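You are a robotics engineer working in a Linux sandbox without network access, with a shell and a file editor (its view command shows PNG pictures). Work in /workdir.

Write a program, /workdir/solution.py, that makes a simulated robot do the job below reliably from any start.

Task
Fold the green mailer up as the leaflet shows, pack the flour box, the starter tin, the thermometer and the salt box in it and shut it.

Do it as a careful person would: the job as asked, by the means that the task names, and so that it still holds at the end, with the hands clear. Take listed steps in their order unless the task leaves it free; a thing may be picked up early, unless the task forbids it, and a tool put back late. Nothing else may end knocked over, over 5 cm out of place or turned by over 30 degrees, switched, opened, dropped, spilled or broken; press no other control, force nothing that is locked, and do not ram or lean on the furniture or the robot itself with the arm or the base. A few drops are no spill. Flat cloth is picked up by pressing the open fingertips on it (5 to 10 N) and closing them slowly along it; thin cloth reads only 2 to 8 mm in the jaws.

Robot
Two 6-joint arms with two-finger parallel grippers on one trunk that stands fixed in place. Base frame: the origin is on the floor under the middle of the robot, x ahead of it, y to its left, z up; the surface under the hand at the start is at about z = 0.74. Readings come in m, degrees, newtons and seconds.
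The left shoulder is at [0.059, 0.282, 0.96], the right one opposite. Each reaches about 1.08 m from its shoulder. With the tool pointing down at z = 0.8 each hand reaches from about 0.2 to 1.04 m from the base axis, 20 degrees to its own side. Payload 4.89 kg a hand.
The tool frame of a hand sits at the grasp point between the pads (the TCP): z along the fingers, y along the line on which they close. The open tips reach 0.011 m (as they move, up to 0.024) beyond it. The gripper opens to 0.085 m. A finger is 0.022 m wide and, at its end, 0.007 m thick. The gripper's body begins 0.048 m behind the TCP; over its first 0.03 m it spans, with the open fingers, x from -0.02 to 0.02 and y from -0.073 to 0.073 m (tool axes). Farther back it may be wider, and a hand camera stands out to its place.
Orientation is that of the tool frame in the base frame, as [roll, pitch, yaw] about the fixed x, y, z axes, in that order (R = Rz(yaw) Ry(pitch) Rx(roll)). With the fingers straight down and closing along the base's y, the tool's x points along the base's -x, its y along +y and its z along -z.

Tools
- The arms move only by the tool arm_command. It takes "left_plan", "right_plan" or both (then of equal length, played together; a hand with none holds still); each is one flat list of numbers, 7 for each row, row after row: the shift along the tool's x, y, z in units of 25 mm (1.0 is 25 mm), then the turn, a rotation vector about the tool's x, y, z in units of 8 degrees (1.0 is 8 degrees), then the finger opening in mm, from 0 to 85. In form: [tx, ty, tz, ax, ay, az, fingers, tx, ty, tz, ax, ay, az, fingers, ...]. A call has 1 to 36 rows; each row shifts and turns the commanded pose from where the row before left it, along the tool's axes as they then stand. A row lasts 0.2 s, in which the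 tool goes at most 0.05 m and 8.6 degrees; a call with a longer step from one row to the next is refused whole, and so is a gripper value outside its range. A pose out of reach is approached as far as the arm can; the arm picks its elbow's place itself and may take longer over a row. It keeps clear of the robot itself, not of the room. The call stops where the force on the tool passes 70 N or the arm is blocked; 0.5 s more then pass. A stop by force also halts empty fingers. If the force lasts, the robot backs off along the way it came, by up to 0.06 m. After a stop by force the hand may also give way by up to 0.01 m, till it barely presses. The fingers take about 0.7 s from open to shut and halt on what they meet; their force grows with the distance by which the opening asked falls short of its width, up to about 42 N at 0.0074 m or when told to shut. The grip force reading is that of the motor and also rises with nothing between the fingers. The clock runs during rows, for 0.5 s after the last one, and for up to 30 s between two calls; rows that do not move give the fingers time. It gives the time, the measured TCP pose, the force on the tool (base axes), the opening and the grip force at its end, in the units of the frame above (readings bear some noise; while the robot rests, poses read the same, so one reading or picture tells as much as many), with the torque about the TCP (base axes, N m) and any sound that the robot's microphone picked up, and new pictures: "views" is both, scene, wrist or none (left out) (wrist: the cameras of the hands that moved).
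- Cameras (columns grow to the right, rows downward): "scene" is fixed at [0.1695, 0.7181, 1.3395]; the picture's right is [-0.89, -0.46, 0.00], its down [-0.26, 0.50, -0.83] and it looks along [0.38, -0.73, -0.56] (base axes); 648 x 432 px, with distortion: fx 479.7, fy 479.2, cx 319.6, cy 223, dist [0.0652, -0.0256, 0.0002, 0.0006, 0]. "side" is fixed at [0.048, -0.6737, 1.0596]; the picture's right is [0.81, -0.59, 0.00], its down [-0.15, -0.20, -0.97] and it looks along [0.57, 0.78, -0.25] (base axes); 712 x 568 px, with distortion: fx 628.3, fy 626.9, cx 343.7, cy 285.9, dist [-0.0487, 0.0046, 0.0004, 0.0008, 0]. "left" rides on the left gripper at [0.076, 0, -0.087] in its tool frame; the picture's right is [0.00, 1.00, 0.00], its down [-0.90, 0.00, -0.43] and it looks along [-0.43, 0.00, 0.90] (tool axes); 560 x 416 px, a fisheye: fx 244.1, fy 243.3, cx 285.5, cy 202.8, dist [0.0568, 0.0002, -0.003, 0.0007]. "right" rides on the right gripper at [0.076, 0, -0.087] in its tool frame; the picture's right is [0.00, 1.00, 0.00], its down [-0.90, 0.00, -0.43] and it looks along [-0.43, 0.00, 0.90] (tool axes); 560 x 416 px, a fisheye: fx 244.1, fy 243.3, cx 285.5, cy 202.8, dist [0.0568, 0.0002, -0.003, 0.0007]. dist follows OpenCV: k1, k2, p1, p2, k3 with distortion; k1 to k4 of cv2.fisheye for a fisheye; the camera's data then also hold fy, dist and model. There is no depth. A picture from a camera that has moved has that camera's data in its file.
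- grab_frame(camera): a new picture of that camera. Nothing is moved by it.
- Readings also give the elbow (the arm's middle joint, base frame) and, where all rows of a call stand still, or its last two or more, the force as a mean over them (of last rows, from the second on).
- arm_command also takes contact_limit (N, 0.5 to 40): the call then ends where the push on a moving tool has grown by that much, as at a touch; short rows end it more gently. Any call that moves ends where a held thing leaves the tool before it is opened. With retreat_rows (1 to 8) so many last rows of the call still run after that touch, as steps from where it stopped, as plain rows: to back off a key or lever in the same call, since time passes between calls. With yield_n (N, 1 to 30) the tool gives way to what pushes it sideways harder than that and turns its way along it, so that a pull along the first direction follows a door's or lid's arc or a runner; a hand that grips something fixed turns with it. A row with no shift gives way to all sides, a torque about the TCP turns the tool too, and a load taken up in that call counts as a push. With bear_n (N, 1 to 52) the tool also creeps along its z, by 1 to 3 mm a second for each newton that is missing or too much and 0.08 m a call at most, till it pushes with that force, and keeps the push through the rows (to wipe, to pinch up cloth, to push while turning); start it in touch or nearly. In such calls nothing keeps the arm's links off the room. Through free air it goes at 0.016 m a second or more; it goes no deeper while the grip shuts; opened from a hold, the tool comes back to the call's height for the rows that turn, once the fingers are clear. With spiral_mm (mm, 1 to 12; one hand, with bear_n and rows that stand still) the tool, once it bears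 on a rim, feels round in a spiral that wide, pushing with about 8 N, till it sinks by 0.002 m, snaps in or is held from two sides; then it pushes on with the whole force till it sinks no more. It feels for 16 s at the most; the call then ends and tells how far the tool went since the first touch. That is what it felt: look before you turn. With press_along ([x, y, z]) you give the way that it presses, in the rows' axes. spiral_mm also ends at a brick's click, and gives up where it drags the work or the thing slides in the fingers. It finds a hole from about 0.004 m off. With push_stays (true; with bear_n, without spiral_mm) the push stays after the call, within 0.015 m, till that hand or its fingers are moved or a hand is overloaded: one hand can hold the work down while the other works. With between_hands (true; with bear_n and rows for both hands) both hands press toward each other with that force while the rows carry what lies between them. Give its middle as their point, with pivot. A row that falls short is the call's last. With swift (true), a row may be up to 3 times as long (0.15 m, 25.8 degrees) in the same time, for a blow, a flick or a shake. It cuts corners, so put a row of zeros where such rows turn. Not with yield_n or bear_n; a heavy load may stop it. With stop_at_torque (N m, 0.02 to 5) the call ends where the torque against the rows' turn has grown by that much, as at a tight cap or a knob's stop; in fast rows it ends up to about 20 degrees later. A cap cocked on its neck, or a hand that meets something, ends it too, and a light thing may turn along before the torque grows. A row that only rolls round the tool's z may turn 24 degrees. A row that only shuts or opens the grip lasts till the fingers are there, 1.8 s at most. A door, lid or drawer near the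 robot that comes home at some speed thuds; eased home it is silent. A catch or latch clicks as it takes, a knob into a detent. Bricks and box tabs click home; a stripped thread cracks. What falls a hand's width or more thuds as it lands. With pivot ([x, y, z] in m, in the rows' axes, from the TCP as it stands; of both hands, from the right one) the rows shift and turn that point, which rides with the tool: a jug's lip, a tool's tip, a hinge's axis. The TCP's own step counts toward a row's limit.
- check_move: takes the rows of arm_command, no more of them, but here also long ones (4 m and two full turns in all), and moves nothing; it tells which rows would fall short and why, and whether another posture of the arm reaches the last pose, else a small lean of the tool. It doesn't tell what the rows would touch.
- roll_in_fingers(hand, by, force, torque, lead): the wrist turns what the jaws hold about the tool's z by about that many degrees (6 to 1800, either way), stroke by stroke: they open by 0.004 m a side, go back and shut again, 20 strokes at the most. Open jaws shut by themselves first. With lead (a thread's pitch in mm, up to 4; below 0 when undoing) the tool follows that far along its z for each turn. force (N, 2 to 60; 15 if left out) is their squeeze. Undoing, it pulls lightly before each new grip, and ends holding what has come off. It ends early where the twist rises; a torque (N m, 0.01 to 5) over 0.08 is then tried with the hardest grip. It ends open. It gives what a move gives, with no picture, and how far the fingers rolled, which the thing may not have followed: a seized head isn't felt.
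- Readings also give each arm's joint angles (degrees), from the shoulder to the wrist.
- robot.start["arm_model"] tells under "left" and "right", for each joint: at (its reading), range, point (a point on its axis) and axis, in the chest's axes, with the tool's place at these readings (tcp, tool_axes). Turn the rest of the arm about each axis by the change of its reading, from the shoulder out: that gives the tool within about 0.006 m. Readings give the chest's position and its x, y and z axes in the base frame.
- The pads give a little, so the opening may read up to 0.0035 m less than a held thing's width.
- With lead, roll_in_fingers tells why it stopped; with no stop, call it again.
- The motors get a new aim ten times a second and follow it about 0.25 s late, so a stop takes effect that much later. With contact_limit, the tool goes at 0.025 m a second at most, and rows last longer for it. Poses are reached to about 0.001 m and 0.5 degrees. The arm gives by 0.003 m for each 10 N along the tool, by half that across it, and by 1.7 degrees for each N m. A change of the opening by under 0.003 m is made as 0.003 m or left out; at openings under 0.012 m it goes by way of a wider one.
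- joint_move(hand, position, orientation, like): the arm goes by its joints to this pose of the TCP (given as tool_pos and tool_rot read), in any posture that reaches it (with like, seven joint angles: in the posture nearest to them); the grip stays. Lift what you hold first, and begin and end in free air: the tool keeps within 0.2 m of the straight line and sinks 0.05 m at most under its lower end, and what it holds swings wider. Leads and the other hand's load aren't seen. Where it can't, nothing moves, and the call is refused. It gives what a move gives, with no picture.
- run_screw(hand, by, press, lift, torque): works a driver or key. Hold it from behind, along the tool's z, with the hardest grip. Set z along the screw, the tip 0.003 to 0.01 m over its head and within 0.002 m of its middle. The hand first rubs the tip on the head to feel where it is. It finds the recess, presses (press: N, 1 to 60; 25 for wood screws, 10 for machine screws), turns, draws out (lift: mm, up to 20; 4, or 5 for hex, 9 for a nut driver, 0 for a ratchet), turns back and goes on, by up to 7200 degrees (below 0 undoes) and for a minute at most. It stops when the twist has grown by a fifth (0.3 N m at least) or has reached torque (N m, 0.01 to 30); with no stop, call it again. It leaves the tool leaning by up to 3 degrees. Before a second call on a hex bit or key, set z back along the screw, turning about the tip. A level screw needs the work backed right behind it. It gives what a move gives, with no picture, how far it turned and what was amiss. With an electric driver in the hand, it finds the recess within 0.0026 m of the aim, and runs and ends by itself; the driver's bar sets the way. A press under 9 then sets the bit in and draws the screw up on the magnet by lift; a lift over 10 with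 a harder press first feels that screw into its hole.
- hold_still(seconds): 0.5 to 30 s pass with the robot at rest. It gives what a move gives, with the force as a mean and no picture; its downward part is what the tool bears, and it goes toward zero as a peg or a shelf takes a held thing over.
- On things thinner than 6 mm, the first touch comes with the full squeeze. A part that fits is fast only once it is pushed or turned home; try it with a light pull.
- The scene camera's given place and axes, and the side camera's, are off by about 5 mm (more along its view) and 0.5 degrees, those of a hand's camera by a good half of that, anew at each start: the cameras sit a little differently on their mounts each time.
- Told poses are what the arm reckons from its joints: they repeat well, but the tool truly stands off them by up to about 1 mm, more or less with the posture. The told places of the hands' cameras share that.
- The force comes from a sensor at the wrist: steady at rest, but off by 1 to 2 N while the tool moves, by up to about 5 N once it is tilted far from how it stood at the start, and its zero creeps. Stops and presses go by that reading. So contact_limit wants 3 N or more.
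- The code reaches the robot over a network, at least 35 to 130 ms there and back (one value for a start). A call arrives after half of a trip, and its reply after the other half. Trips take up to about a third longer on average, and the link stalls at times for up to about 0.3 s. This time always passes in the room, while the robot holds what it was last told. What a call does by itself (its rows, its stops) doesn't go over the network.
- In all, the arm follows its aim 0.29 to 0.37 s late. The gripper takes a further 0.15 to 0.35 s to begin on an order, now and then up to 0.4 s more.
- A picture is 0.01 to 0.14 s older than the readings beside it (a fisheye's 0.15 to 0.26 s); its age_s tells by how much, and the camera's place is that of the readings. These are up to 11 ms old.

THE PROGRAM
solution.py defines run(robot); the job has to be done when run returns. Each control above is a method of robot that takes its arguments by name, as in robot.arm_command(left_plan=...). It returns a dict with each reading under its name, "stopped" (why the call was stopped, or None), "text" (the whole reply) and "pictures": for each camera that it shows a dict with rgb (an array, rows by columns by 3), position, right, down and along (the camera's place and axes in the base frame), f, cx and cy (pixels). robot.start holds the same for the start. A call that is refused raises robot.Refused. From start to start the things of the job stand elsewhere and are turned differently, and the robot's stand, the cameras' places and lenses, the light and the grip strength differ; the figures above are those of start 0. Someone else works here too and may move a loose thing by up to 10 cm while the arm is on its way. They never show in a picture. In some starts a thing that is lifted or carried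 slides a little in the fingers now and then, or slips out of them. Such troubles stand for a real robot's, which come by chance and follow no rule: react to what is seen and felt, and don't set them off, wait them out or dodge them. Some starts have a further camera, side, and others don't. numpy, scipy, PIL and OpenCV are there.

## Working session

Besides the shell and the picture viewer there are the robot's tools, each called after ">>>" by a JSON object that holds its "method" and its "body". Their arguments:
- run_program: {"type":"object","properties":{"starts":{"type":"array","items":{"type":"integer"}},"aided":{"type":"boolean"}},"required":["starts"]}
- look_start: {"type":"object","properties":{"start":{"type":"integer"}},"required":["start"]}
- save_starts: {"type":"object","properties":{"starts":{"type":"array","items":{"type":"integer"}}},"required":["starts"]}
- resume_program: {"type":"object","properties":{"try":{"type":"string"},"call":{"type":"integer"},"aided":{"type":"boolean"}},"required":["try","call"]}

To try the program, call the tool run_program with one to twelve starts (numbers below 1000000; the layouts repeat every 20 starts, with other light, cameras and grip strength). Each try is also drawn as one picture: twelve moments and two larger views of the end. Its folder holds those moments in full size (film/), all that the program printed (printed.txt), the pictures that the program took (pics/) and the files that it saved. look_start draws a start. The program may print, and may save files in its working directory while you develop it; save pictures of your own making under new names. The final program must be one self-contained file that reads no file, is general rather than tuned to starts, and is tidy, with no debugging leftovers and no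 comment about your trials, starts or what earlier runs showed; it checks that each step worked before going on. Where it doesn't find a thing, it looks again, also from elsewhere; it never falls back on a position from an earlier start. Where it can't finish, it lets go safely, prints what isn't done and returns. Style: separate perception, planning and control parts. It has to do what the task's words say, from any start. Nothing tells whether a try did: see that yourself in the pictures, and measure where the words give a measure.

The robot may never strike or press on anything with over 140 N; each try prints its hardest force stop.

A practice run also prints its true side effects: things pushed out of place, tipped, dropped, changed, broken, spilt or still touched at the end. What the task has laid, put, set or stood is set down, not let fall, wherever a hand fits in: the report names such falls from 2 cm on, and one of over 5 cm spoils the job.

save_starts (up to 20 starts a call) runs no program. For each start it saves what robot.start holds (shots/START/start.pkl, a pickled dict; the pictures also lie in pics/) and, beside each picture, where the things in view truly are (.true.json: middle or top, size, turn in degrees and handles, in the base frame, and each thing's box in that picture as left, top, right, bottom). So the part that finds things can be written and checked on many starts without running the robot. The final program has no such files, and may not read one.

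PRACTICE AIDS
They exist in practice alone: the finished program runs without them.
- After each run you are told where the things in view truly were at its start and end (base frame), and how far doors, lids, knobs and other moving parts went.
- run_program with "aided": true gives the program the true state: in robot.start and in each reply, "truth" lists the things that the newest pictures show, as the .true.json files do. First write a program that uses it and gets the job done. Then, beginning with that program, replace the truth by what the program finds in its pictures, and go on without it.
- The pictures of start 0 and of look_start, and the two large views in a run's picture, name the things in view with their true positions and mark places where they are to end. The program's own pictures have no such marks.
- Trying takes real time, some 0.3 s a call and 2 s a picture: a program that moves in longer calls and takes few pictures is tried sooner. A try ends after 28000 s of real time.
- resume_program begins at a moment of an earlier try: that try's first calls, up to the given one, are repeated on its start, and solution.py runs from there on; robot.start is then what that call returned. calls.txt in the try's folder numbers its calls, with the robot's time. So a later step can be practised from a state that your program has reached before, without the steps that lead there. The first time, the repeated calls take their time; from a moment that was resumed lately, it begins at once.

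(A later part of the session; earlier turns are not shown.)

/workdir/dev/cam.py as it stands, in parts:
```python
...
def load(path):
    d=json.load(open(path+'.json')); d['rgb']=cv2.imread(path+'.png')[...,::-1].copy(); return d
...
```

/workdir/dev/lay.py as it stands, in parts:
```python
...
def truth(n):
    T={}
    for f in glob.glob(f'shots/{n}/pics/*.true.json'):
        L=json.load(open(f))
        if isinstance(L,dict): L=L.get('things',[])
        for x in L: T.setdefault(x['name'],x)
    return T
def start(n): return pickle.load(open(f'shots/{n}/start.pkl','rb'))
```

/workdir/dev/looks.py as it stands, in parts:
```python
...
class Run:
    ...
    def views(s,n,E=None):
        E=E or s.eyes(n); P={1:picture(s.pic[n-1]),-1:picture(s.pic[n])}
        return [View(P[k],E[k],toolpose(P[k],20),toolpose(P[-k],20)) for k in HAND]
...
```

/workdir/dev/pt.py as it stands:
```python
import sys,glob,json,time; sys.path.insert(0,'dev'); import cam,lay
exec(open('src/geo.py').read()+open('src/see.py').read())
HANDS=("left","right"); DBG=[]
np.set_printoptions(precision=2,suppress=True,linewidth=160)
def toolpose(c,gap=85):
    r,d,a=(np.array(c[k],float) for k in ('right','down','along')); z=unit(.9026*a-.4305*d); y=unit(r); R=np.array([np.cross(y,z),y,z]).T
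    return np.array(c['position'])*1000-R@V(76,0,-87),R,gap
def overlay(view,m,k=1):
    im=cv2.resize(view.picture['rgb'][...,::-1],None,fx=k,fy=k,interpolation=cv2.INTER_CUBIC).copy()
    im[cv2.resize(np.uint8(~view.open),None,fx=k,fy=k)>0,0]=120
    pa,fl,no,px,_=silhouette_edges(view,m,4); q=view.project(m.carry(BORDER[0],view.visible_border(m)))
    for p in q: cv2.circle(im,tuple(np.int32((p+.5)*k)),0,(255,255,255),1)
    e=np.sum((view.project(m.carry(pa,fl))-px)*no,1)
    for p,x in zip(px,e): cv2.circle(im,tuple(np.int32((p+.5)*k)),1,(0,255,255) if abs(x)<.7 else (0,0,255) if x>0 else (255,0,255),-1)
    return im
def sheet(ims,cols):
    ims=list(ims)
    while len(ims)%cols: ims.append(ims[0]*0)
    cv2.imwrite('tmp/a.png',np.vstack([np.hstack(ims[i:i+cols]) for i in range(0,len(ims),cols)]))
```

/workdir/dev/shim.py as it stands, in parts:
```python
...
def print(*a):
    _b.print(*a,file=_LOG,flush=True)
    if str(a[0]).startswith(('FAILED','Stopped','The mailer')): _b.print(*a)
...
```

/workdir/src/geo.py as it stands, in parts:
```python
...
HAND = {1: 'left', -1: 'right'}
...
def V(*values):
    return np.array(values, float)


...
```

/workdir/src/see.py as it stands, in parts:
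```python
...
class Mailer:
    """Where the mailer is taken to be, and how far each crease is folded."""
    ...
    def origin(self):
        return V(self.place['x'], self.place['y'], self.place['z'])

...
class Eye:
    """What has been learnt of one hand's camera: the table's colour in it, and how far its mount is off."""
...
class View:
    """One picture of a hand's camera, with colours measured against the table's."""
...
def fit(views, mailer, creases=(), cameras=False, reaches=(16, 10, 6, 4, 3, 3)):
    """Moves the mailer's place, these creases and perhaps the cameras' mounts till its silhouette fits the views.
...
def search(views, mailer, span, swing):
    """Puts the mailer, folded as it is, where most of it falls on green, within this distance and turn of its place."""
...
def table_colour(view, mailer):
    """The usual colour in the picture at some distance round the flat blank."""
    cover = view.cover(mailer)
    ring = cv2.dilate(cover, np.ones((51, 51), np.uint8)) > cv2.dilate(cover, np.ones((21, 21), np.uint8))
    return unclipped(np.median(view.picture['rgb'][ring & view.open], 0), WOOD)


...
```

>>> {"method": "save_starts", "body": {"starts": [540,541,542,543,544,545,546,547,548,549,550,551,552,553,554,555,556,557,558,559]}}

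```text
shots/540: start.pkl, pics/000_scene.true.json, pics/000_right.true.json, pics/000_left.true.json, pics/000_side.true.json
shots/541: start.pkl, pics/000_scene.true.json, pics/000_right.true.json, pics/000_left.true.json, pics/000_side.true.json
shots/542: start.pkl, pics/000_scene.true.json, pics/000_right.true.json, pics/000_left.true.json, pics/000_side.true.json
shots/543: start.pkl, pics/000_scene.true.json, pics/000_right.true.json, pics/000_left.true.json, pics/000_side.true.json
shots/544: start.pkl, pics/000_scene.true.json, pics/000_right.true.json, pics/000_left.true.json, pics/000_side.true.json
shots/545: start.pkl, pics/000_scene.true.json, pics/000_right.true.json, pics/000_left.true.json, pics/000_side.true.json
shots/546: start.pkl, pics/000_scene.true.json, pics/000_right.true.json, pics/000_left.true.json, pics/000_side.true.json
shots/547: start.pkl, pics/000_scene.true.json, pics/000_right.true.json, pics/000_left.true.json, pics/000_side.true.json
shots/548: start.pkl, pics/000_scene.true.json, pics/000_right.true.json, pics/000_left.true.json, pics/000_side.true.json
shots/549: start.pkl, pics/000_scene.true.json, pics/000_right.true.json, pics/000_left.true.json, pics/000_side.true.json
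shots/550: start.pkl, pics/000_scene.true.json, pics/000_right.true.json, pics/000_left.true.json, pics/000_side.true.json
shots/551: start.pkl, pics/000_scene.true.json, pics/000_right.true.json, pics/000_left.true.json, pics/000_side.true.json
shots/552: start.pkl, pics/000_scene.true.json, pics/000_right.true.json, pics/000_left.true.json, pics/000_side.true.json
shots/553: start.pkl, pics/000_scene.true.json, pics/000_right.true.json, pics/000_left.true.json, pics/000_side.true.json
shots/554: start.pkl, pics/000_scene.true.json, pics/000_right.true.json, pics/000_left.true.json, pics/000_side.true.json
shots/555: start.pkl, pics/000_scene.true.json, pics/000_right.true.json, pics/000_left.true.json, pics/000_side.true.json
shots/556: start.pkl, pics/000_scene.true.json, pics/000_right.true.json, pics/000_left.true.json, pics/000_side.true.json
shots/557: start.pkl, pics/000_scene.true.json, pics/000_right.true.json, pics/000_left.true.json, pics/000_side.true.json
shots/558: start.pkl, pics/000_scene.true.json, pics/000_right.true.json, pics/000_left.true.json, pics/000_side.true.json
shots/559: start.pkl, pics/000_scene.true.json, pics/000_right.true.json, pics/000_left.true.json, pics/000_side.true.json
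```

>>> {"method": "save_starts", "body": {"starts": [560,561,562,563,564,565,566,567,568,569,570,571,572,573,574,575,576,577,578,579]}}

```text
shots/560: start.pkl, pics/000_scene.true.json, pics/000_right.true.json, pics/000_left.true.json, pics/000_side.true.json
shots/561: start.pkl, pics/000_scene.true.json, pics/000_right.true.json, pics/000_left.true.json, pics/000_side.true.json
shots/562: start.pkl, pics/000_scene.true.json, pics/000_right.true.json, pics/000_left.true.json, pics/000_side.true.json
shots/563: start.pkl, pics/000_scene.true.json, pics/000_right.true.json, pics/000_left.true.json, pics/000_side.true.json
shots/564: start.pkl, pics/000_scene.true.json, pics/000_right.true.json, pics/000_left.true.json, pics/000_side.true.json
shots/565: start.pkl, pics/000_scene.true.json, pics/000_right.true.json, pics/000_left.true.json, pics/000_side.true.json
shots/566: start.pkl, pics/000_scene.true.json, pics/000_right.true.json, pics/000_left.true.json, pics/000_side.true.json
shots/567: start.pkl, pics/000_scene.true.json, pics/000_right.true.json, pics/000_left.true.json, pics/000_side.true.json
shots/568: start.pkl, pics/000_scene.true.json, pics/000_right.true.json, pics/000_left.true.json, pics/000_side.true.json
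shots/569: start.pkl, pics/000_scene.true.json, pics/000_right.true.json, pics/000_left.true.json, pics/000_side.true.json
shots/570: start.pkl, pics/000_scene.true.json, pics/000_right.true.json, pics/000_left.true.json, pics/000_side.true.json
shots/571: start.pkl, pics/000_scene.true.json, pics/000_right.true.json, pics/000_left.true.json, pics/000_side.true.json
shots/572: start.pkl, pics/000_scene.true.json, pics/000_right.true.json, pics/000_left.true.json, pics/000_side.true.json
shots/573: start.pkl, pics/000_scene.true.json, pics/000_right.true.json, pics/000_left.true.json, pics/000_side.true.json
shots/574: start.pkl, pics/000_scene.true.json, pics/000_right.true.json, pics/000_left.true.json, pics/000_side.true.json
shots/575: start.pkl, pics/000_scene.true.json, pics/000_right.true.json, pics/000_left.true.json, pics/000_side.true.json
shots/576: start.pkl, pics/000_scene.true.json, pics/000_right.true.json, pics/000_left.true.json, pics/000_side.true.json
shots/577: start.pkl, pics/000_scene.true.json, pics/000_right.true.json, pics/000_left.true.json, pics/000_side.true.json
shots/578: start.pkl, pics/000_scene.true.json, pics/000_right.true.json, pics/000_left.true.json, pics/000_side.true.json
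shots/579: start.pkl, pics/000_scene.true.json, pics/000_right.true.json, pics/000_left.true.json, pics/000_side.true.json
```

>>> {"method": "save_starts", "body": {"starts": [580,581,582,583,584,585,586,587,588,589,590,591,592,593,594,595,596,597,598,599]}}

```text
shots/580: start.pkl, pics/000_scene.true.json, pics/000_right.true.json, pics/000_left.true.json, pics/000_side.true.json
shots/581: start.pkl, pics/000_scene.true.json, pics/000_right.true.json, pics/000_left.true.json, pics/000_side.true.json
shots/582: start.pkl, pics/000_scene.true.json, pics/000_right.true.json, pics/000_left.true.json, pics/000_side.true.json
shots/583: start.pkl, pics/000_scene.true.json, pics/000_right.true.json, pics/000_left.true.json, pics/000_side.true.json
shots/584: start.pkl, pics/000_scene.true.json, pics/000_right.true.json, pics/000_left.true.json, pics/000_side.true.json
shots/585: start.pkl, pics/000_scene.true.json, pics/000_right.true.json, pics/000_left.true.json, pics/000_side.true.json
shots/586: start.pkl, pics/000_scene.true.json, pics/000_right.true.json, pics/000_left.true.json, pics/000_side.true.json
shots/587: start.pkl, pics/000_scene.true.json, pics/000_right.true.json, pics/000_left.true.json, pics/000_side.true.json
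shots/588: start.pkl, pics/000_scene.true.json, pics/000_right.true.json, pics/000_left.true.json, pics/000_side.true.json
shots/589: start.pkl, pics/000_scene.true.json, pics/000_right.true.json, pics/000_left.true.json, pics/000_side.true.json
shots/590: start.pkl, pics/000_scene.true.json, pics/000_right.true.json, pics/000_left.true.json, pics/000_side.true.json
shots/591: start.pkl, pics/000_scene.true.json, pics/000_right.true.json, pics/000_left.true.json, pics/000_side.true.json
shots/592: start.pkl, pics/000_scene.true.json, pics/000_right.true.json, pics/000_left.true.json, pics/000_side.true.json
shots/593: start.pkl, pics/000_scene.true.json, pics/000_right.true.json, pics/000_left.true.json, pics/000_side.true.json
shots/594: start.pkl, pics/000_scene.true.json, pics/000_right.true.json, pics/000_left.true.json, pics/000_side.true.json
shots/595: start.pkl, pics/000_scene.true.json, pics/000_right.true.json, pics/000_left.true.json, pics/000_side.true.json
shots/596: start.pkl, pics/000_scene.true.json, pics/000_right.true.json, pics/000_left.true.json, pics/000_side.true.json
shots/597: start.pkl, pics/000_scene.true.json, pics/000_right.true.json, pics/000_left.true.json, pics/000_side.true.json
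shots/598: start.pkl, pics/000_scene.true.json, pics/000_right.true.json, pics/000_left.true.json, pics/000_side.true.json
shots/599: start.pkl, pics/000_scene.true.json, pics/000_right.true.json, pics/000_left.true.json, pics/000_side.true.json
```

```bash
cd /workdir && cat > dev/survey.py <<'EOF'
exec(open('dev/pt.py').read())
import pickle
rows=[]
for n in range(500,600)[int(sys.argv[1])::2]:
    st=lay.start(n); T=lay.truth(n); views=[]; info=[]
    pose={s:(V(*st[h+'_tool_pos'])*1000,Rotation.from_euler('xyz',st[h+'_tool_rot'],degrees=True).as_matrix(),85) for s,h in HAND.items()}
    for s,h in HAND.items():
        P=st['pictures'][h]; e=Eye(P); v=View(P,e,pose[s],pose[-s]); views.append(v); g=np.float32(P['rgb'][...,1])
        noise=1.48*np.median(np.abs(g-cv2.GaussianBlur(g,(0,0),1.2))[v.open])/e.table_colour[1]*100
        a,b=(np.hypot(*np.gradient(cv2.GaussianBlur(g,(0,0),k))) for k in (.5,2)); sharp=np.percentile(a[30:330,100:460],99.5)/np.percentile(b[30:330,100:460],99.5)
        t=e.table_colour; info.append((t[0],t[0]/t[1],t[1]/t[2],noise,sharp))
    m=Mailer(560,0,0); search(views,m,260,64); q=max(fit(views,m)); t=T['green mailer']
    rows.append((n,q,np.linalg.norm(m.origin[:2]-V(*t['centre'][:2])*1000),abs(m.place['yaw']-((t['yaw']+180)%180-90)),info))
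pickle.dump(rows,open(f'tmp/sv{sys.argv[1]}.pkl','wb'))
EOF
python3 dev/survey.py 0 & python3 dev/survey.py 1; wait; python3 - <<'EOF'
import pickle,numpy as np
R=sum((pickle.load(open(f'/workdir/tmp/sv{i}.pkl','rb')) for i in (0,1)),[])
print('q min',sorted((round(r[1],2),r[0]) for r in R)[:4]); print('err max',sorted((round(r[2],1),round(r[3],1),r[0]) for r in R)[-4:])
for k,name in enumerate(('level','r/g','g/b','noise%','sharp')):
    L=sorted((round(float(r[4][s][k]),2),f"{r[0]}{'lr'[s]}") for r in R for s in (0,1)); print(name,L[:4],'median',L[100][0],L[-5:])
EOF
```

```text
q min [(np.float64(0.49), 529), (np.float64(0.55), 581), (np.float64(0.59), 501), (np.float64(0.61), 572)]
err max [(np.float64(7.5), np.float64(1.3), 566), (np.float64(8.4), np.float64(0.6), 552), (np.float64(9.0), np.float64(0.8), 501), (np.float64(10.6), np.float64(0.1), 541)]
level [(112.0, '596r'), (113.0, '556l'), (131.0, '502r'), (138.0, '521r')] median 191.0 [(241.0, '573l'), (245.0, '585l'), (247.0, '552r'), (251.0, '592l'), (251.0, '599l')]
r/g [(1.07, '576l'), (1.07, '596l'), (1.08, '503l'), (1.08, '532l')] median 1.18 [(1.25, '586r'), (1.25, '587l'), (1.26, '528r'), (1.26, '547r'), (1.26, '592r')]
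g/b [(1.11, '536l'), (1.16, '596r'), (1.17, '500l'), (1.17, '589l')] median 1.3 [(1.39, '581l'), (1.4, '547r'), (1.41, '566r'), (1.42, '586r'), (1.46, '550r')]
noise% [(0.66, '552r'), (0.68, '557l'), (0.69, '535r'), (0.69, '578r')] median 1.17 [(1.85, '503l'), (1.87, '547r'), (1.88, '514r'), (2.11, '502r'), (2.72, '556l')]
sharp [(1.6, '516r'), (1.66, '528r'), (1.66, '558r'), (1.69, '503r')] median 2.08 [(2.45, '598l'), (2.46, '517l'), (2.54, '511r'), (2.56, '546r'), (2.56, '561r')]
```

```bash
cd /workdir && ./mk dev && rm -rf old/src_073 && cp -r src old/src_073
```

```text
(no output)
```

>>> {"method": "run_program", "body": {"starts": [401,596,556,592,599,536,550,547,528,503]}}

```text
start 401: the program ran to its end; ended at 856 s after 406 calls; force stops 0; side effects: none; picture: runs/078_start401/film.png
truly, at the start (base frame, m): green mailer middle [0.541, -0.031, 0.741], turned -55.0 degrees; flour box middle [0.617, 0.242, 0.748], turned 71.0 degrees; green mailer inside top [0.544, -0.029, 0.743], turned -55.0 degrees; starter tin middle [0.411, 0.227, 0.749], turned 147.0 degrees; thermometer middle [0.613, -0.281, 0.748], turned -43.0 degrees; salt box middle [0.431, -0.244, 0.748], turned 23.0 degrees; green mailer left back ear middle [0.542, 0.109, 0.741], turned to 0.0 degrees (shut 90.0, open 0.0); green mailer left lid wing middle [0.617, 0.148, 0.741], turned to 0.0 degrees (shut 90.0, open 0.0); green mailer left inner wall middle [0.434, 0.122, 0.741], turned to 0.0 degrees (shut 90.0, open 0.0); green mailer left wall top middle [0.452, 0.096, 0.741], turned to 0.0 degrees (shut 90.0, open 0.0); green mailer left outer wall middle [0.47, 0.069, 0.741], turned to -0.0 degrees (shut 90.0, open 0.0); green mailer right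 inner wall middle [0.648, -0.184, 0.741], turned to 0.0 degrees (shut 90.0, open 0.0); green mailer right wall top middle [0.629, -0.158, 0.741], turned to 0.0 degrees (shut 90.0, open 0.0); green mailer right front ear middle [0.539, -0.171, 0.741], turned to -0.0 degrees (shut 90.0, open 0.0); green mailer right outer wall middle [0.611, -0.132, 0.741], turned to -0.0 degrees (shut 90.0, open 0.0); letter o block middle [0.572, -0.415, 0.753], turned -170.0 degrees
truly, at the end (base frame, m): green mailer middle [0.598, 0.005, 0.741], turned -89.0 degrees; flour box middle [0.601, 0.039, 0.751], turned -180.0 degrees; green mailer inside top [0.602, 0.005, 0.743], turned -89.0 degrees; starter tin middle [0.599, 0.042, 0.769], turned 135.0 degrees; thermometer middle [0.599, -0.026, 0.751], turned -89.0 degrees; salt box middle [0.6, -0.026, 0.768], turned 0.0 degrees; green mailer right wall top middle [0.599, -0.085, 0.799], turned to 92.8 degrees (shut 90.0, open 0.0); green mailer left wall top middle [0.597, 0.095, 0.799], turned to 92.2 degrees (shut 90.0, open 0.0); green mailer right outer wall middle [0.599, -0.088, 0.771], turned to 89.5 degrees (shut 90.0, open 0.0); green mailer left outer wall middle [0.597, 0.099, 0.771], turned to 89.5 degrees (shut 90.0, open 0.0); green mailer right back ear middle [0.629, -0.085, 0.769], turned to 89.5 degrees (shut 90.0, open 0.0); green mailer right lid wing middle [0.6, -0.075, 0.777], turned to 96.0 degrees (shut 90.0, open 0.0); green mailer left back ear middle [0.627, 0.096, 0.769], turned to 89.5 degrees (shut 90.0, open 0.0); green mailer left lid wing middle [0.599, 0.085, 0.777], turned to 95.3 degrees (shut 90.0, open 0.0); green mailer right inner wall middle [0.599, -0.081, 0.771], turned to 86.5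 degrees (shut 90.0, open 0.0); green mailer left inner wall middle [0.597, 0.092, 0.771], turned to 87.0 degrees (shut 90.0, open 0.0)
truly, parts that move: green mailer left back ear turns from 90 (shut) to 0 (open) degrees: 0 at the start, -74.6 to 150.2 on the way, 89.5 at the end; green mailer left lid wing turns from 90 (shut) to 0 (open) degrees: 0 at the start, 0 to 159.1 on the way, 95.3 at the end; green mailer left inner wall turns from 90 (shut) to 0 (open) degrees: 0 at the start, 0 to 109.4 on the way, 87 at the end; green mailer left wall top turns from 90 (shut) to 0 (open) degrees: 0 at the start, 0 to 99 on the way, 92.2 at the end; green mailer left outer wall turns from 90 (shut) to 0 (open) degrees: -0 at the start, -0 to 90 on the way, 89.5 at the end; green mailer right inner wall turns from 90 (shut) to 0 (open) degrees: 0 at the start, 0 to 108.9 on the way, 86.5 at the end; green mailer right wall top turns from 90 (shut) to 0 (open) degrees: 0 at the start, -0.9 to 99.4 on the way, 92.8 at the end; green mailer right front ear turns from 90 (shut) to 0 (open) degrees: -0 at the start, -68.1 to 148.5 on the way, 89.5 at the end
The mailer is folded, packed and shut.

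start 596: the program ran to its end; ended at 792 s after 381 calls; force stops 0; side effects: none; picture: runs/078_start596/film.png
truly, at the start (base frame, m): green mailer middle [0.692, -0.007, 0.741], turned -121.0 degrees; flour box middle [0.653, 0.217, 0.748], turned -10.0 degrees; green mailer inside top [0.696, -0.009, 0.743], turned -121.0 degrees; starter tin middle [0.57, 0.33, 0.749], turned 137.0 degrees; thermometer middle [0.606, -0.296, 0.748], turned 50.0 degrees; salt box middle [0.783, -0.337, 0.748], turned -45.0 degrees; green mailer right inner wall middle [0.597, -0.167, 0.741], turned to 0.0 degrees (shut 90.0, open 0.0); green mailer right wall top middle [0.614, -0.14, 0.741], turned to 0.0 degrees (shut 90.0, open 0.0); green mailer right outer wall middle [0.63, -0.112, 0.741], turned to -0.0 degrees (shut 90.0, open 0.0); green mailer right back ear middle [0.705, -0.146, 0.741], turned to 0.0 degrees (shut 90.0, open 0.0); green mailer right front ear middle [0.564, -0.063, 0.741], turned to -0.0 degrees (shut 90.0, open 0.0); green mailer right lid wing middle [0.782, -0.179, 0.741], turned to 0.0 degrees (shut 90.0, open 0.0); green mailer left front ear middle [0.68, 0.133, 0.741], turned to -0.0 degrees (shut 90.0, open 0.0); post cap middle [0.567, 0.404, 0.746], turned -90.0 degrees; letter s block middle [0.587, -0.52, 0.753], turned -82.0 degrees; green mailer back wall middle [0.764, -0.049, 0.741], turned to -0.0 degrees (shut 90.0, open 0.0)
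truly, at the end (base frame, m): green mailer middle [0.642, -0.042, 0.741], turned -101.0 degrees; flour box middle [0.648, -0.008, 0.751], turned -11.0 degrees; green mailer inside top [0.646, -0.043, 0.743], turned -101.0 degrees; starter tin middle [0.648, -0.005, 0.769], turned 138.0 degrees; thermometer middle [0.637, -0.072, 0.751], turned 79.0 degrees; salt box middle [0.636, -0.072, 0.768], turned -11.0 degrees; green mailer right wall top middle [0.625, -0.131, 0.799], turned to 92.2 degrees (shut 90.0, open 0.0); green mailer left wall top middle [0.659, 0.046, 0.8], turned to 89.4 degrees (shut 90.0, open 0.0); green mailer right outer wall middle [0.624, -0.134, 0.771], turned to 89.5 degrees (shut 90.0, open 0.0); green mailer left outer wall middle [0.66, 0.049, 0.771], turned to 89.5 degrees (shut 90.0, open 0.0); green mailer right lid wing middle [0.628, -0.121, 0.777], turned to 96.2 degrees (shut 90.0, open 0.0); green mailer right back ear middle [0.655, -0.137, 0.769], turned to 89.5 degrees (shut 90.0, open 0.0); green mailer left lid wing middle [0.658, 0.036, 0.777], turned to 94.8 degrees (shut 90.0, open 0.0); green mailer left back ear middle [0.689, 0.04, 0.769], turned to 89.5 degrees (shut 90.0, open 0.0); green mailer right inner wall middle [0.626, -0.127, 0.771], turned to 87.1 degrees (shut 90.0, open 0.0); green mailer left inner wall middle [0.658, 0.042, 0.771], turned to 89.9 degrees (shut 90.0, open 0.0)
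truly, parts that move: green mailer right inner wall turns from 90 (shut) to 0 (open) degrees: 0 at the start, 0 to 108.6 on the way, 87.1 at the end; green mailer right wall top turns from 90 (shut) to 0 (open) degrees: 0 at the start, 0 to 98.6 on the way, 92.2 at the end; green mailer right outer wall turns from 90 (shut) to 0 (open) degrees: -0 at the start, -0 to 89.9 on the way, 89.5 at the end; green mailer right back ear turns from 90 (shut) to 0 (open) degrees: 0 at the start, -74.2 to 150.4 on the way, 89.5 at the end; green mailer right front ear turns from 90 (shut) to 0 (open) degrees: -0 at the start, -68.1 to 150 on the way, 89.5 at the end; green mailer right lid wing turns from 90 (shut) to 0 (open) degrees: 0 at the start, 0 to 160.6 on the way, 96.2 at the end; green mailer left front ear turns from 90 (shut) to 0 (open) degrees: -0 at the start, -68.1 to 146 on the way, 89.5 at the end; green mailer back wall turns from 90 (shut) to 0 (open) degrees: -0 at the start, -0 to 161.1 on the way, 90.2 at the end
The mailer is folded, packed and shut.

start 556: the program ran to its end; ended at 809 s after 394 calls; force stops 0; side effects: none; picture: runs/078_start556/film.png
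truly, at the start (base frame, m): green mailer middle [0.692, -0.006, 0.741], turned -120.0 degrees; flour box middle [0.653, 0.217, 0.748], turned -10.0 degrees; green mailer inside top [0.696, -0.008, 0.743], turned -120.0 degrees; starter tin middle [0.569, 0.33, 0.749], turned 137.0 degrees; thermometer middle [0.606, -0.296, 0.748], turned 50.0 degrees; salt box middle [0.783, -0.336, 0.748], turned -45.0 degrees; green mailer left front ear middle [0.68, 0.133, 0.741], turned to -0.0 degrees (shut 90.0, open 0.0); green mailer right inner wall middle [0.597, -0.167, 0.741], turned to 0.0 degrees (shut 90.0, open 0.0); green mailer front wall middle [0.621, 0.036, 0.741], turned to 0.0 degrees (shut 90.0, open 0.0); letter s block middle [0.587, -0.52, 0.753], turned -82.0 degrees; letter h block middle [0.652, -0.525, 0.753], turned -87.0 degrees; green mailer right wall top middle [0.614, -0.14, 0.741], turned to 0.0 degrees (shut 90.0, open 0.0); letter o block middle [0.722, -0.515, 0.753], turned -170.0 degrees; green mailer right back ear middle [0.705, -0.146, 0.741], turned to 0.0 degrees (shut 90.0, open 0.0); post cap middle [0.567, 0.404, 0.746], turned -90.0 degrees; green mailer right lid wing middle [0.782, -0.179, 0.741], turned to 0.0 degrees (shut 90.0, open 0.0)
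truly, at the end (base frame, m): green mailer middle [0.626, -0.01, 0.741], turned -91.0 degrees; flour box middle [0.624, 0.026, 0.751], turned -2.0 degrees; green mailer inside top [0.63, -0.01, 0.743], turned -91.0 degrees; starter tin middle [0.626, 0.03, 0.769], turned 150.0 degrees; thermometer middle [0.628, -0.04, 0.751], turned 88.0 degrees; salt box middle [0.625, -0.04, 0.768], turned -1.0 degrees; green mailer right wall top middle [0.624, -0.1, 0.799], turned to 92.5 degrees (shut 90.0, open 0.0); green mailer left wall top middle [0.628, 0.08, 0.8], turned to 81.0 degrees (shut 90.0, open 0.0); green mailer right outer wall middle [0.624, -0.103, 0.771], turned to 89.5 degrees (shut 90.0, open 0.0); green mailer right back ear middle [0.654, -0.101, 0.769], turned to 89.5 degrees (shut 90.0, open 0.0); green mailer right lid wing middle [0.625, -0.09, 0.777], turned to 96.0 degrees (shut 90.0, open 0.0); green mailer left outer wall middle [0.628, 0.084, 0.771], turned to 89.6 degrees (shut 90.0, open 0.0); green mailer right inner wall middle [0.624, -0.096, 0.771], turned to 86.8 degrees (shut 90.0, open 0.0); green mailer left back ear middle [0.658, 0.08, 0.769], turned to 89.5 degrees (shut 90.0, open 0.0); green mailer left lid wing middle [0.629, 0.07, 0.777], turned to 95.9 degrees (shut 90.0, open 0.0); green mailer left inner wall middle [0.628, 0.077, 0.772], turned to 98.2 degrees (shut 90.0, open 0.0)
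truly, parts that move: green mailer left front ear turns from 90 (shut) to 0 (open) degrees: -0 at the start, -69.8 to 145.9 on the way, 89.5 at the end; green mailer right inner wall turns from 90 (shut) to 0 (open) degrees: 0 at the start, 0 to 109.4 on the way, 86.8 at the end; green mailer front wall turns from 90 (shut) to 0 (open) degrees: 0 at the start, 0 to 160 on the way, 89.6 at the end; green mailer right wall top turns from 90 (shut) to 0 (open) degrees: 0 at the start, 0 to 99.2 on the way, 92.5 at the end; green mailer right back ear turns from 90 (shut) to 0 (open) degrees: 0 at the start, -75 to 151.5 on the way, 89.5 at the end; green mailer right lid wing turns from 90 (shut) to 0 (open) degrees: 0 at the start, 0 to 160.5 on the way, 96 at the end; green mailer left inner wall turns from 90 (shut) to 0 (open) degrees: 0 at the start, 0 to 109.4 on the way, 98.2 at the end; green mailer left wall top turns from 90 (shut) to 0 (open) degrees: 0 at the start, -0.8 to 98 on the way, 81 at the end
The mailer is folded, packed and shut.

start 592: the program ran to its end; ended at 917 s after 459 calls; force stops 0; side effects: none; picture: runs/078_start592/film.png
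truly, at the start (base frame, m): green mailer middle [0.458, 0.007, 0.741], turned -94.0 degrees; flour box middle [0.681, 0.211, 0.748], turned -172.0 degrees; green mailer inside top [0.462, 0.006, 0.743], turned -94.0 degrees; starter tin middle [0.499, 0.291, 0.749], turned 22.0 degrees; thermometer middle [0.447, -0.337, 0.748], turned -156.0 degrees; salt box middle [0.708, -0.146, 0.748], turned -160.0 degrees; letter o block middle [0.572, -0.465, 0.753], turned -170.0 degrees; warmer lid middle [0.687, 0.48, 0.755], turned -90.0 degrees; green mailer left lid wing middle [0.63, 0.097, 0.741], turned to 0.0 degrees (shut 90.0, open 0.0); letter h block middle [0.502, -0.475, 0.753], turned -87.0 degrees; green mailer left back ear middle [0.548, 0.114, 0.741], turned to 0.0 degrees (shut 90.0, open 0.0); green mailer left inner wall middle [0.472, 0.193, 0.741], turned to 0.0 degrees (shut 90.0, open 0.0); green mailer right lid wing middle [0.615, -0.108, 0.741], turned to 0.0 degrees (shut 90.0, open 0.0); green mailer left wall top middle [0.469, 0.161, 0.741], turned to 0.0 degrees (shut 90.0, open 0.0); rye starter jar middle [0.687, 0.59, 0.778], turned -90.0 degrees; top frame middle [0.542, 0.535, 0.744], turned -90.0 degrees
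truly, at the end (base frame, m): green mailer middle [0.56, 0.042, 0.741], turned -91.0 degrees; flour box middle [0.559, 0.078, 0.751], turned 178.0 degrees; green mailer inside top [0.564, 0.042, 0.743], turned -91.0 degrees; starter tin middle [0.56, 0.082, 0.769], turned 23.0 degrees; thermometer middle [0.562, 0.012, 0.751], turned 179.0 degrees; salt box middle [0.56, 0.012, 0.768], turned 178.0 degrees; green mailer right wall top middle [0.558, -0.048, 0.799], turned to 92.3 degrees (shut 90.0, open 0.0); green mailer left wall top middle [0.562, 0.132, 0.8], turned to 89.6 degrees (shut 90.0, open 0.0); green mailer right outer wall middle [0.557, -0.052, 0.771], turned to 89.5 degrees (shut 90.0, open 0.0); green mailer left outer wall middle [0.562, 0.135, 0.771], turned to 89.5 degrees (shut 90.0, open 0.0); green mailer right lid wing middle [0.559, -0.038, 0.777], turned to 96.4 degrees (shut 90.0, open 0.0); green mailer left back ear middle [0.592, 0.131, 0.769], turned to 89.5 degrees (shut 90.0, open 0.0); green mailer right back ear middle [0.588, -0.049, 0.769], turned to 89.5 degrees (shut 90.0, open 0.0); green mailer left lid wing middle [0.563, 0.122, 0.776], turned to 94.0 degrees (shut 90.0, open 0.0); green mailer right inner wall middle [0.558, -0.044, 0.771], turned to 87.0 degrees (shut 90.0, open 0.0); green mailer left inner wall middle [0.562, 0.128, 0.771], turned to 89.7 degrees (shut 90.0, open 0.0)
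truly, parts that move: green mailer left lid wing turns from 90 (shut) to 0 (open) degrees: 0 at the start, 0 to 158.7 on the way, 94 at the end; green mailer left back ear turns from 90 (shut) to 0 (open) degrees: 0 at the start, -75.8 to 151.2 on the way, 89.5 at the end; green mailer left inner wall turns from 90 (shut) to 0 (open) degrees: 0 at the start, 0 to 103.5 on the way, 89.7 at the end; green mailer right lid wing turns from 90 (shut) to 0 (open) degrees: 0 at the start, 0 to 162.2 on the way, 96.4 at the end; green mailer left wall top turns from 90 (shut) to 0 (open) degrees: 0 at the start, -0.8 to 98.1 on the way, 89.6 at the end; green mailer right inner wall turns from 90 (shut) to 0 (open) degrees: 0 at the start, 0 to 110.8 on the way, 87 at the end; green mailer right wall top turns from 90 (shut) to 0 (open) degrees: 0 at the start, 0 to 99.1 on the way, 92.3 at the end; green mailer left outer wall turns from 90 (shut) to 0 (open) degrees: -0 at the start, -0.2 to 90.3 on the way, 89.5 at the end
FAILED [229] pack: the flour box stands too close to the mailer
FAILED [261] pack: the flour box stands too close to the mailer
FAILED [358] pack: the salt box stands too close to the mailer
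The mailer is folded, packed and shut.

start 599: the program ran to its end; ended at 820 s after 397 calls; force stops 0; side effects: none; picture: runs/078_start599/film.png
truly, at the start (base frame, m): green mailer middle [0.503, 0.105, 0.741], turned -102.0 degrees; flour box middle [0.435, 0.333, 0.748], turned 108.0 degrees; green mailer inside top [0.507, 0.104, 0.743], turned -102.0 degrees; starter tin middle [0.75, 0.28, 0.749], turned 108.0 degrees; thermometer middle [0.598, -0.178, 0.748], turned 80.0 degrees; salt box middle [0.52, -0.199, 0.748], turned -40.0 degrees; green mailer right lid wing middle [0.643, -0.031, 0.741], turned to 0.0 degrees (shut 90.0, open 0.0); green mailer right back ear middle [0.56, -0.024, 0.741], turned to 0.0 degrees (shut 90.0, open 0.0); green mailer lid middle [0.664, 0.07, 0.741], turned to -0.0 degrees (shut 90.0, open 0.0); mailer leaflet middle [0.883, 0.009, 0.873], turned -89.0 degrees; green mailer right inner wall middle [0.465, -0.078, 0.741], turned to 0.0 degrees (shut 90.0, open 0.0); green mailer right wall top middle [0.471, -0.047, 0.741], turned to 0.0 degrees (shut 90.0, open 0.0); green mailer tuck flap middle [0.74, 0.054, 0.741], turned to -0.0 degrees (shut 90.0, open 0.0); green mailer right outer wall middle [0.478, -0.015, 0.741], turned to -0.0 degrees (shut 90.0, open 0.0); green mailer left inner wall middle [0.542, 0.287, 0.741], turned to 0.0 degrees (shut 90.0, open 0.0); green mailer back wall middle [0.585, 0.087, 0.741], turned to -0.0 degrees (shut 90.0, open 0.0)
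truly, at the end (base frame, m): green mailer middle [0.595, 0.005, 0.741], turned -90.0 degrees; flour box middle [0.596, 0.04, 0.751], turned 179.0 degrees; green mailer inside top [0.599, 0.005, 0.743], turned -90.0 degrees; starter tin middle [0.596, 0.044, 0.769], turned 107.0 degrees; thermometer middle [0.594, -0.026, 0.751], turned 90.0 degrees; salt box middle [0.593, -0.028, 0.768], turned -1.0 degrees; green mailer right wall top middle [0.594, -0.085, 0.799], turned to 92.1 degrees (shut 90.0, open 0.0); green mailer left wall top middle [0.596, 0.095, 0.799], turned to 92.3 degrees (shut 90.0, open 0.0); green mailer right outer wall middle [0.594, -0.089, 0.771], turned to 89.5 degrees (shut 90.0, open 0.0); green mailer left outer wall middle [0.596, 0.098, 0.771], turned to 89.5 degrees (shut 90.0, open 0.0); green mailer right back ear middle [0.624, -0.086, 0.769], turned to 89.5 degrees (shut 90.0, open 0.0); green mailer right lid wing middle [0.596, -0.074, 0.777], turned to 97.6 degrees (shut 90.0, open 0.0); green mailer left lid wing middle [0.597, 0.085, 0.777], turned to 95.0 degrees (shut 90.0, open 0.0); green mailer left back ear middle [0.626, 0.095, 0.769], turned to 89.5 degrees (shut 90.0, open 0.0); green mailer right inner wall middle [0.594, -0.082, 0.771], turned to 87.2 degrees (shut 90.0, open 0.0); green mailer left inner wall middle [0.596, 0.091, 0.771], turned to 87.0 degrees (shut 90.0, open 0.0)
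truly, parts that move: green mailer right lid wing turns from 90 (shut) to 0 (open) degrees: 0 at the start, 0 to 162.9 on the way, 97.6 at the end; green mailer right back ear turns from 90 (shut) to 0 (open) degrees: 0 at the start, -73.7 to 152 on the way, 89.5 at the end; green mailer lid turns from 90 (shut) to 0 (open) degrees: -0 at the start, -4.1 to 91.5 on the way, 91.5 at the end; green mailer right inner wall turns from 90 (shut) to 0 (open) degrees: 0 at the start, 0 to 109.6 on the way, 87.2 at the end; green mailer right wall top turns from 90 (shut) to 0 (open) degrees: 0 at the start, 0 to 98.5 on the way, 92.1 at the end; green mailer tuck flap turns from 90 (shut) to 0 (open) degrees: -0 at the start, -0 to 100.4 on the way, 88 at the end; green mailer right outer wall turns from 90 (shut) to 0 (open) degrees: -0 at the start, -0.3 to 89.9 on the way, 89.5 at the end; green mailer left inner wall turns from 90 (shut) to 0 (open) degrees: 0 at the start, 0 to 109.5 on the way, 87 at the end
The mailer is folded, packed and shut.

start 536: the program ran to its end; ended at 810 s after 396 calls; force stops 0; side effects: none; picture: runs/078_start536/film.png
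truly, at the start (base frame, m): green mailer middle [0.692, -0.007, 0.741], turned -121.0 degrees; flour box middle [0.653, 0.217, 0.748], turned -10.0 degrees; green mailer inside top [0.696, -0.009, 0.743], turned -121.0 degrees; starter tin middle [0.57, 0.33, 0.749], turned 137.0 degrees; thermometer middle [0.606, -0.296, 0.748], turned 50.0 degrees; salt box middle [0.783, -0.337, 0.748], turned -45.0 degrees; green mailer left front ear middle [0.68, 0.133, 0.741], turned to -0.0 degrees (shut 90.0, open 0.0); green mailer right inner wall middle [0.597, -0.167, 0.741], turned to 0.0 degrees (shut 90.0, open 0.0); post cap middle [0.567, 0.404, 0.746], turned -90.0 degrees; green mailer right back ear middle [0.705, -0.146, 0.741], turned to 0.0 degrees (shut 90.0, open 0.0); green mailer right wall top middle [0.614, -0.14, 0.741], turned to 0.0 degrees (shut 90.0, open 0.0); green mailer right lid wing middle [0.782, -0.179, 0.741], turned to 0.0 degrees (shut 90.0, open 0.0); green mailer right outer wall middle [0.63, -0.112, 0.741], turned to -0.0 degrees (shut 90.0, open 0.0); green mailer front wall middle [0.621, 0.035, 0.741], turned to 0.0 degrees (shut 90.0, open 0.0); post cap middle [0.567, 0.456, 0.746], turned -90.0 degrees; green mailer left outer wall middle [0.754, 0.099, 0.741], turned to -0.0 degrees (shut 90.0, open 0.0)
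truly, at the end (base frame, m): green mailer middle [0.622, -0.007, 0.741], turned -91.0 degrees; flour box middle [0.623, 0.026, 0.751], turned -1.0 degrees; green mailer inside top [0.626, -0.007, 0.743], turned -91.0 degrees; starter tin middle [0.622, 0.03, 0.769], turned 148.0 degrees; thermometer middle [0.624, -0.038, 0.751], turned 89.0 degrees; salt box middle [0.624, -0.038, 0.768], turned -1.0 degrees; green mailer right wall top middle [0.621, -0.098, 0.799], turned to 92.3 degrees (shut 90.0, open 0.0); green mailer left wall top middle [0.623, 0.083, 0.8], turned to 88.8 degrees (shut 90.0, open 0.0); green mailer right outer wall middle [0.62, -0.101, 0.771], turned to 89.5 degrees (shut 90.0, open 0.0); green mailer right lid wing middle [0.622, -0.087, 0.777], turned to 96.3 degrees (shut 90.0, open 0.0); green mailer left outer wall middle [0.623, 0.086, 0.771], turned to 89.5 degrees (shut 90.0, open 0.0); green mailer right back ear middle [0.651, -0.098, 0.769], turned to 89.5 degrees (shut 90.0, open 0.0); green mailer left lid wing middle [0.625, 0.073, 0.777], turned to 93.4 degrees (shut 90.0, open 0.0); green mailer left back ear middle [0.654, 0.082, 0.769], turned to 89.5 degrees (shut 90.0, open 0.0); green mailer right inner wall middle [0.621, -0.094, 0.771], turned to 87.0 degrees (shut 90.0, open 0.0); green mailer left inner wall middle [0.623, 0.079, 0.771], turned to 90.4 degrees (shut 90.0, open 0.0)
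truly, parts that move: green mailer left front ear turns from 90 (shut) to 0 (open) degrees: -0 at the start, -68.1 to 148.8 on the way, 89.5 at the end; green mailer right inner wall turns from 90 (shut) to 0 (open) degrees: 0 at the start, 0 to 109.3 on the way, 87 at the end; green mailer right back ear turns from 90 (shut) to 0 (open) degrees: 0 at the start, -72.5 to 151.9 on the way, 89.5 at the end; green mailer right wall top turns from 90 (shut) to 0 (open) degrees: 0 at the start, 0 to 99.2 on the way, 92.3 at the end; green mailer right lid wing turns from 90 (shut) to 0 (open) degrees: 0 at the start, 0 to 160.8 on the way, 96.3 at the end; green mailer right outer wall turns from 90 (shut) to 0 (open) degrees: -0 at the start, -0 to 90.3 on the way, 89.5 at the end; green mailer front wall turns from 90 (shut) to 0 (open) degrees: 0 at the start, 0 to 159.4 on the way, 89.6 at the end; green mailer left outer wall turns from 90 (shut) to 0 (open) degrees: -0 at the start, -0.1 to 90.2 on the way, 89.5 at the end
The mailer is folded, packed and shut.

start 550: the program ran to its end; ended at 802 s after 390 calls; force stops 0; side effects: none; picture: runs/078_start550/film.png
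truly, at the start (base frame, m): green mailer middle [0.537, -0.068, 0.741], turned -98.0 degrees; flour box middle [0.801, 0.175, 0.748], turned 128.0 degrees; green mailer inside top [0.541, -0.068, 0.743], turned -98.0 degrees; starter tin middle [0.606, 0.343, 0.749], turned -12.0 degrees; thermometer middle [0.689, -0.29, 0.748], turned -23.0 degrees; salt box middle [0.823, -0.267, 0.748], turned -43.0 degrees; green mailer right back ear middle [0.602, -0.191, 0.741], turned to 0.0 degrees (shut 90.0, open 0.0); green mailer right lid wing middle [0.686, -0.192, 0.741], turned to 0.0 degrees (shut 90.0, open 0.0); green mailer right wall top middle [0.515, -0.221, 0.741], turned to 0.0 degrees (shut 90.0, open 0.0); green mailer right inner wall middle [0.511, -0.252, 0.741], turned to 0.0 degrees (shut 90.0, open 0.0); green mailer right outer wall middle [0.52, -0.189, 0.741], turned to -0.0 degrees (shut 90.0, open 0.0); green mailer left inner wall middle [0.562, 0.117, 0.741], turned to 0.0 degrees (shut 90.0, open 0.0); warmer lid middle [0.787, 0.48, 0.755], turned -90.0 degrees; green mailer back wall middle [0.619, -0.079, 0.741], turned to -0.0 degrees (shut 90.0, open 0.0); green mailer lid middle [0.7, -0.09, 0.741], turned to -0.0 degrees (shut 90.0, open 0.0); green mailer left wall top middle [0.558, 0.086, 0.741], turned to 0.0 degrees (shut 90.0, open 0.0)
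truly, at the end (base frame, m): green mailer middle [0.603, 0.0, 0.741], turned -85.0 degrees; flour box middle [0.6, 0.034, 0.751], turned -175.0 degrees; green mailer inside top [0.607, 0.001, 0.743], turned -85.0 degrees; starter tin middle [0.6, 0.038, 0.769], turned -10.0 degrees; thermometer middle [0.603, -0.031, 0.751], turned 5.0 degrees; salt box middle [0.602, -0.033, 0.768], turned 5.0 degrees; green mailer right wall top middle [0.61, -0.089, 0.8], turned to 80.7 degrees (shut 90.0, open 0.0); green mailer left wall top middle [0.596, 0.09, 0.799], turned to 92.9 degrees (shut 90.0, open 0.0); green mailer left outer wall middle [0.595, 0.094, 0.771], turned to 89.5 degrees (shut 90.0, open 0.0); green mailer right outer wall middle [0.61, -0.093, 0.771], turned to 89.6 degrees (shut 90.0, open 0.0); green mailer right back ear middle [0.64, -0.087, 0.769], turned to 89.5 degrees (shut 90.0, open 0.0); green mailer right lid wing middle [0.61, -0.079, 0.777], turned to 95.0 degrees (shut 90.0, open 0.0); green mailer left back ear middle [0.626, 0.093, 0.769], turned to 89.5 degrees (shut 90.0, open 0.0); green mailer left lid wing middle [0.598, 0.08, 0.777], turned to 97.5 degrees (shut 90.0, open 0.0); green mailer right inner wall middle [0.61, -0.086, 0.772], turned to 98.5 degrees (shut 90.0, open 0.0); green mailer left inner wall middle [0.596, 0.087, 0.771], turned to 86.4 degrees (shut 90.0, open 0.0)
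truly, parts that move: green mailer right back ear turns from 90 (shut) to 0 (open) degrees: 0 at the start, -74.6 to 146.8 on the way, 89.5 at the end; green mailer right lid wing turns from 90 (shut) to 0 (open) degrees: 0 at the start, 0 to 158.7 on the way, 95 at the end; green mailer right wall top turns from 90 (shut) to 0 (open) degrees: 0 at the start, 0 to 98.1 on the way, 80.7 at the end; green mailer right inner wall turns from 90 (shut) to 0 (open) degrees: 0 at the start, 0 to 110.5 on the way, 98.5 at the end; green mailer right outer wall turns from 90 (shut) to 0 (open) degrees: -0 at the start, -0.2 to 90 on the way, 89.6 at the end; green mailer left inner wall turns from 90 (shut) to 0 (open) degrees: 0 at the start, 0 to 106.2 on the way, 86.4 at the end; green mailer back wall turns from 90 (shut) to 0 (open) degrees: -0 at the start, -0 to 161.2 on the way, 90.3 at the end; green mailer lid turns from 90 (shut) to 0 (open) degrees: -0 at the start, -3.7 to 91.5 on the way, 91.5 at the end
The mailer is folded, packed and shut.

start 547: the program ran to its end; ended at 788 s after 400 calls; force stops 0; side effects: none; picture: runs/078_start547/film.png
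truly, at the start (base frame, m): green mailer middle [0.63, -0.059, 0.741], turned -57.0 degrees; flour box middle [0.751, 0.212, 0.748], turned 155.0 degrees; green mailer inside top [0.634, -0.057, 0.743], turned -57.0 degrees; starter tin middle [0.578, 0.237, 0.749], turned -50.0 degrees; thermometer middle [0.679, -0.295, 0.748], turned 82.0 degrees; salt box middle [0.708, -0.402, 0.748], turned -162.0 degrees; letter o block middle [0.672, -0.465, 0.753], turned -170.0 degrees; letter h block middle [0.602, -0.475, 0.753], turned -87.0 degrees; letter s block middle [0.537, -0.47, 0.753], turned -82.0 degrees; green mailer left inner wall middle [0.53, 0.098, 0.741], turned to 0.0 degrees (shut 90.0, open 0.0); green mailer left wall top middle [0.547, 0.071, 0.741], turned to 0.0 degrees (shut 90.0, open 0.0); green mailer left back ear middle [0.638, 0.08, 0.741], turned to 0.0 degrees (shut 90.0, open 0.0); letter u block middle [0.532, -0.535, 0.753], turned -100.0 degrees; green mailer right inner wall middle [0.731, -0.217, 0.741], turned to 0.0 degrees (shut 90.0, open 0.0); green mailer left outer wall middle [0.564, 0.044, 0.741], turned to -0.0 degrees (shut 90.0, open 0.0); letter r block middle [0.587, -0.59, 0.753], turned 84.0 degrees
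truly, at the end (base frame, m): green mailer middle [0.601, -0.017, 0.741], turned -89.0 degrees; flour box middle [0.602, 0.019, 0.751], turned -179.0 degrees; green mailer inside top [0.605, -0.017, 0.743], turned -89.0 degrees; starter tin middle [0.601, 0.022, 0.769], turned -50.0 degrees; thermometer middle [0.603, -0.048, 0.751], turned 92.0 degrees; salt box middle [0.601, -0.049, 0.768], turned -179.0 degrees; green mailer left wall top middle [0.599, 0.073, 0.799], turned to 91.8 degrees (shut 90.0, open 0.0); green mailer right wall top middle [0.603, -0.107, 0.8], turned to 89.6 degrees (shut 90.0, open 0.0); green mailer left outer wall middle [0.599, 0.077, 0.771], turned to 89.5 degrees (shut 90.0, open 0.0); green mailer left back ear middle [0.629, 0.074, 0.769], turned to 89.5 degrees (shut 90.0, open 0.0); green mailer left lid wing middle [0.6, 0.063, 0.776], turned to 95.1 degrees (shut 90.0, open 0.0); green mailer right outer wall middle [0.603, -0.11, 0.771], turned to 89.5 degrees (shut 90.0, open 0.0); green mailer left inner wall middle [0.599, 0.07, 0.771], turned to 87.5 degrees (shut 90.0, open 0.0); green mailer right back ear middle [0.633, -0.106, 0.769], turned to 89.5 degrees (shut 90.0, open 0.0); green mailer right lid wing middle [0.604, -0.096, 0.776], turned to 96.5 degrees (shut 90.0, open 0.0); green mailer right inner wall middle [0.603, -0.103, 0.771], turned to 89.7 degrees (shut 90.0, open 0.0)
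truly, parts that move: green mailer left inner wall turns from 90 (shut) to 0 (open) degrees: 0 at the start, 0 to 110 on the way, 87.5 at the end; green mailer left wall top turns from 90 (shut) to 0 (open) degrees: 0 at the start, 0 to 98.2 on the way, 91.8 at the end; green mailer left back ear turns from 90 (shut) to 0 (open) degrees: 0 at the start, -74.8 to 148.2 on the way, 89.5 at the end; green mailer right inner wall turns from 90 (shut) to 0 (open) degrees: 0 at the start, 0 to 109.2 on the way, 89.7 at the end; green mailer left outer wall turns from 90 (shut) to 0 (open) degrees: -0 at the start, -0 to 89.9 on the way, 89.5 at the end; green mailer right wall top turns from 90 (shut) to 0 (open) degrees: 0 at the start, -0.8 to 98.1 on the way, 89.6 at the end; green mailer right front ear turns from 90 (shut) to 0 (open) degrees: -0 at the start, -69.9 to 144.2 on the way, 89.5 at the end; green mailer right outer wall turns from 90 (shut) to 0 (open) degrees: -0 at the start, -0 to 90.2 on the way, 89.5 at the end
FAILED [253] pack: the starter tin is not in the jaws
The mailer is folded, packed and shut.

start 528: the program ran to its end; ended at 808 s after 380 calls; force stops 0; side effects: none; picture: runs/078_start528/film.png
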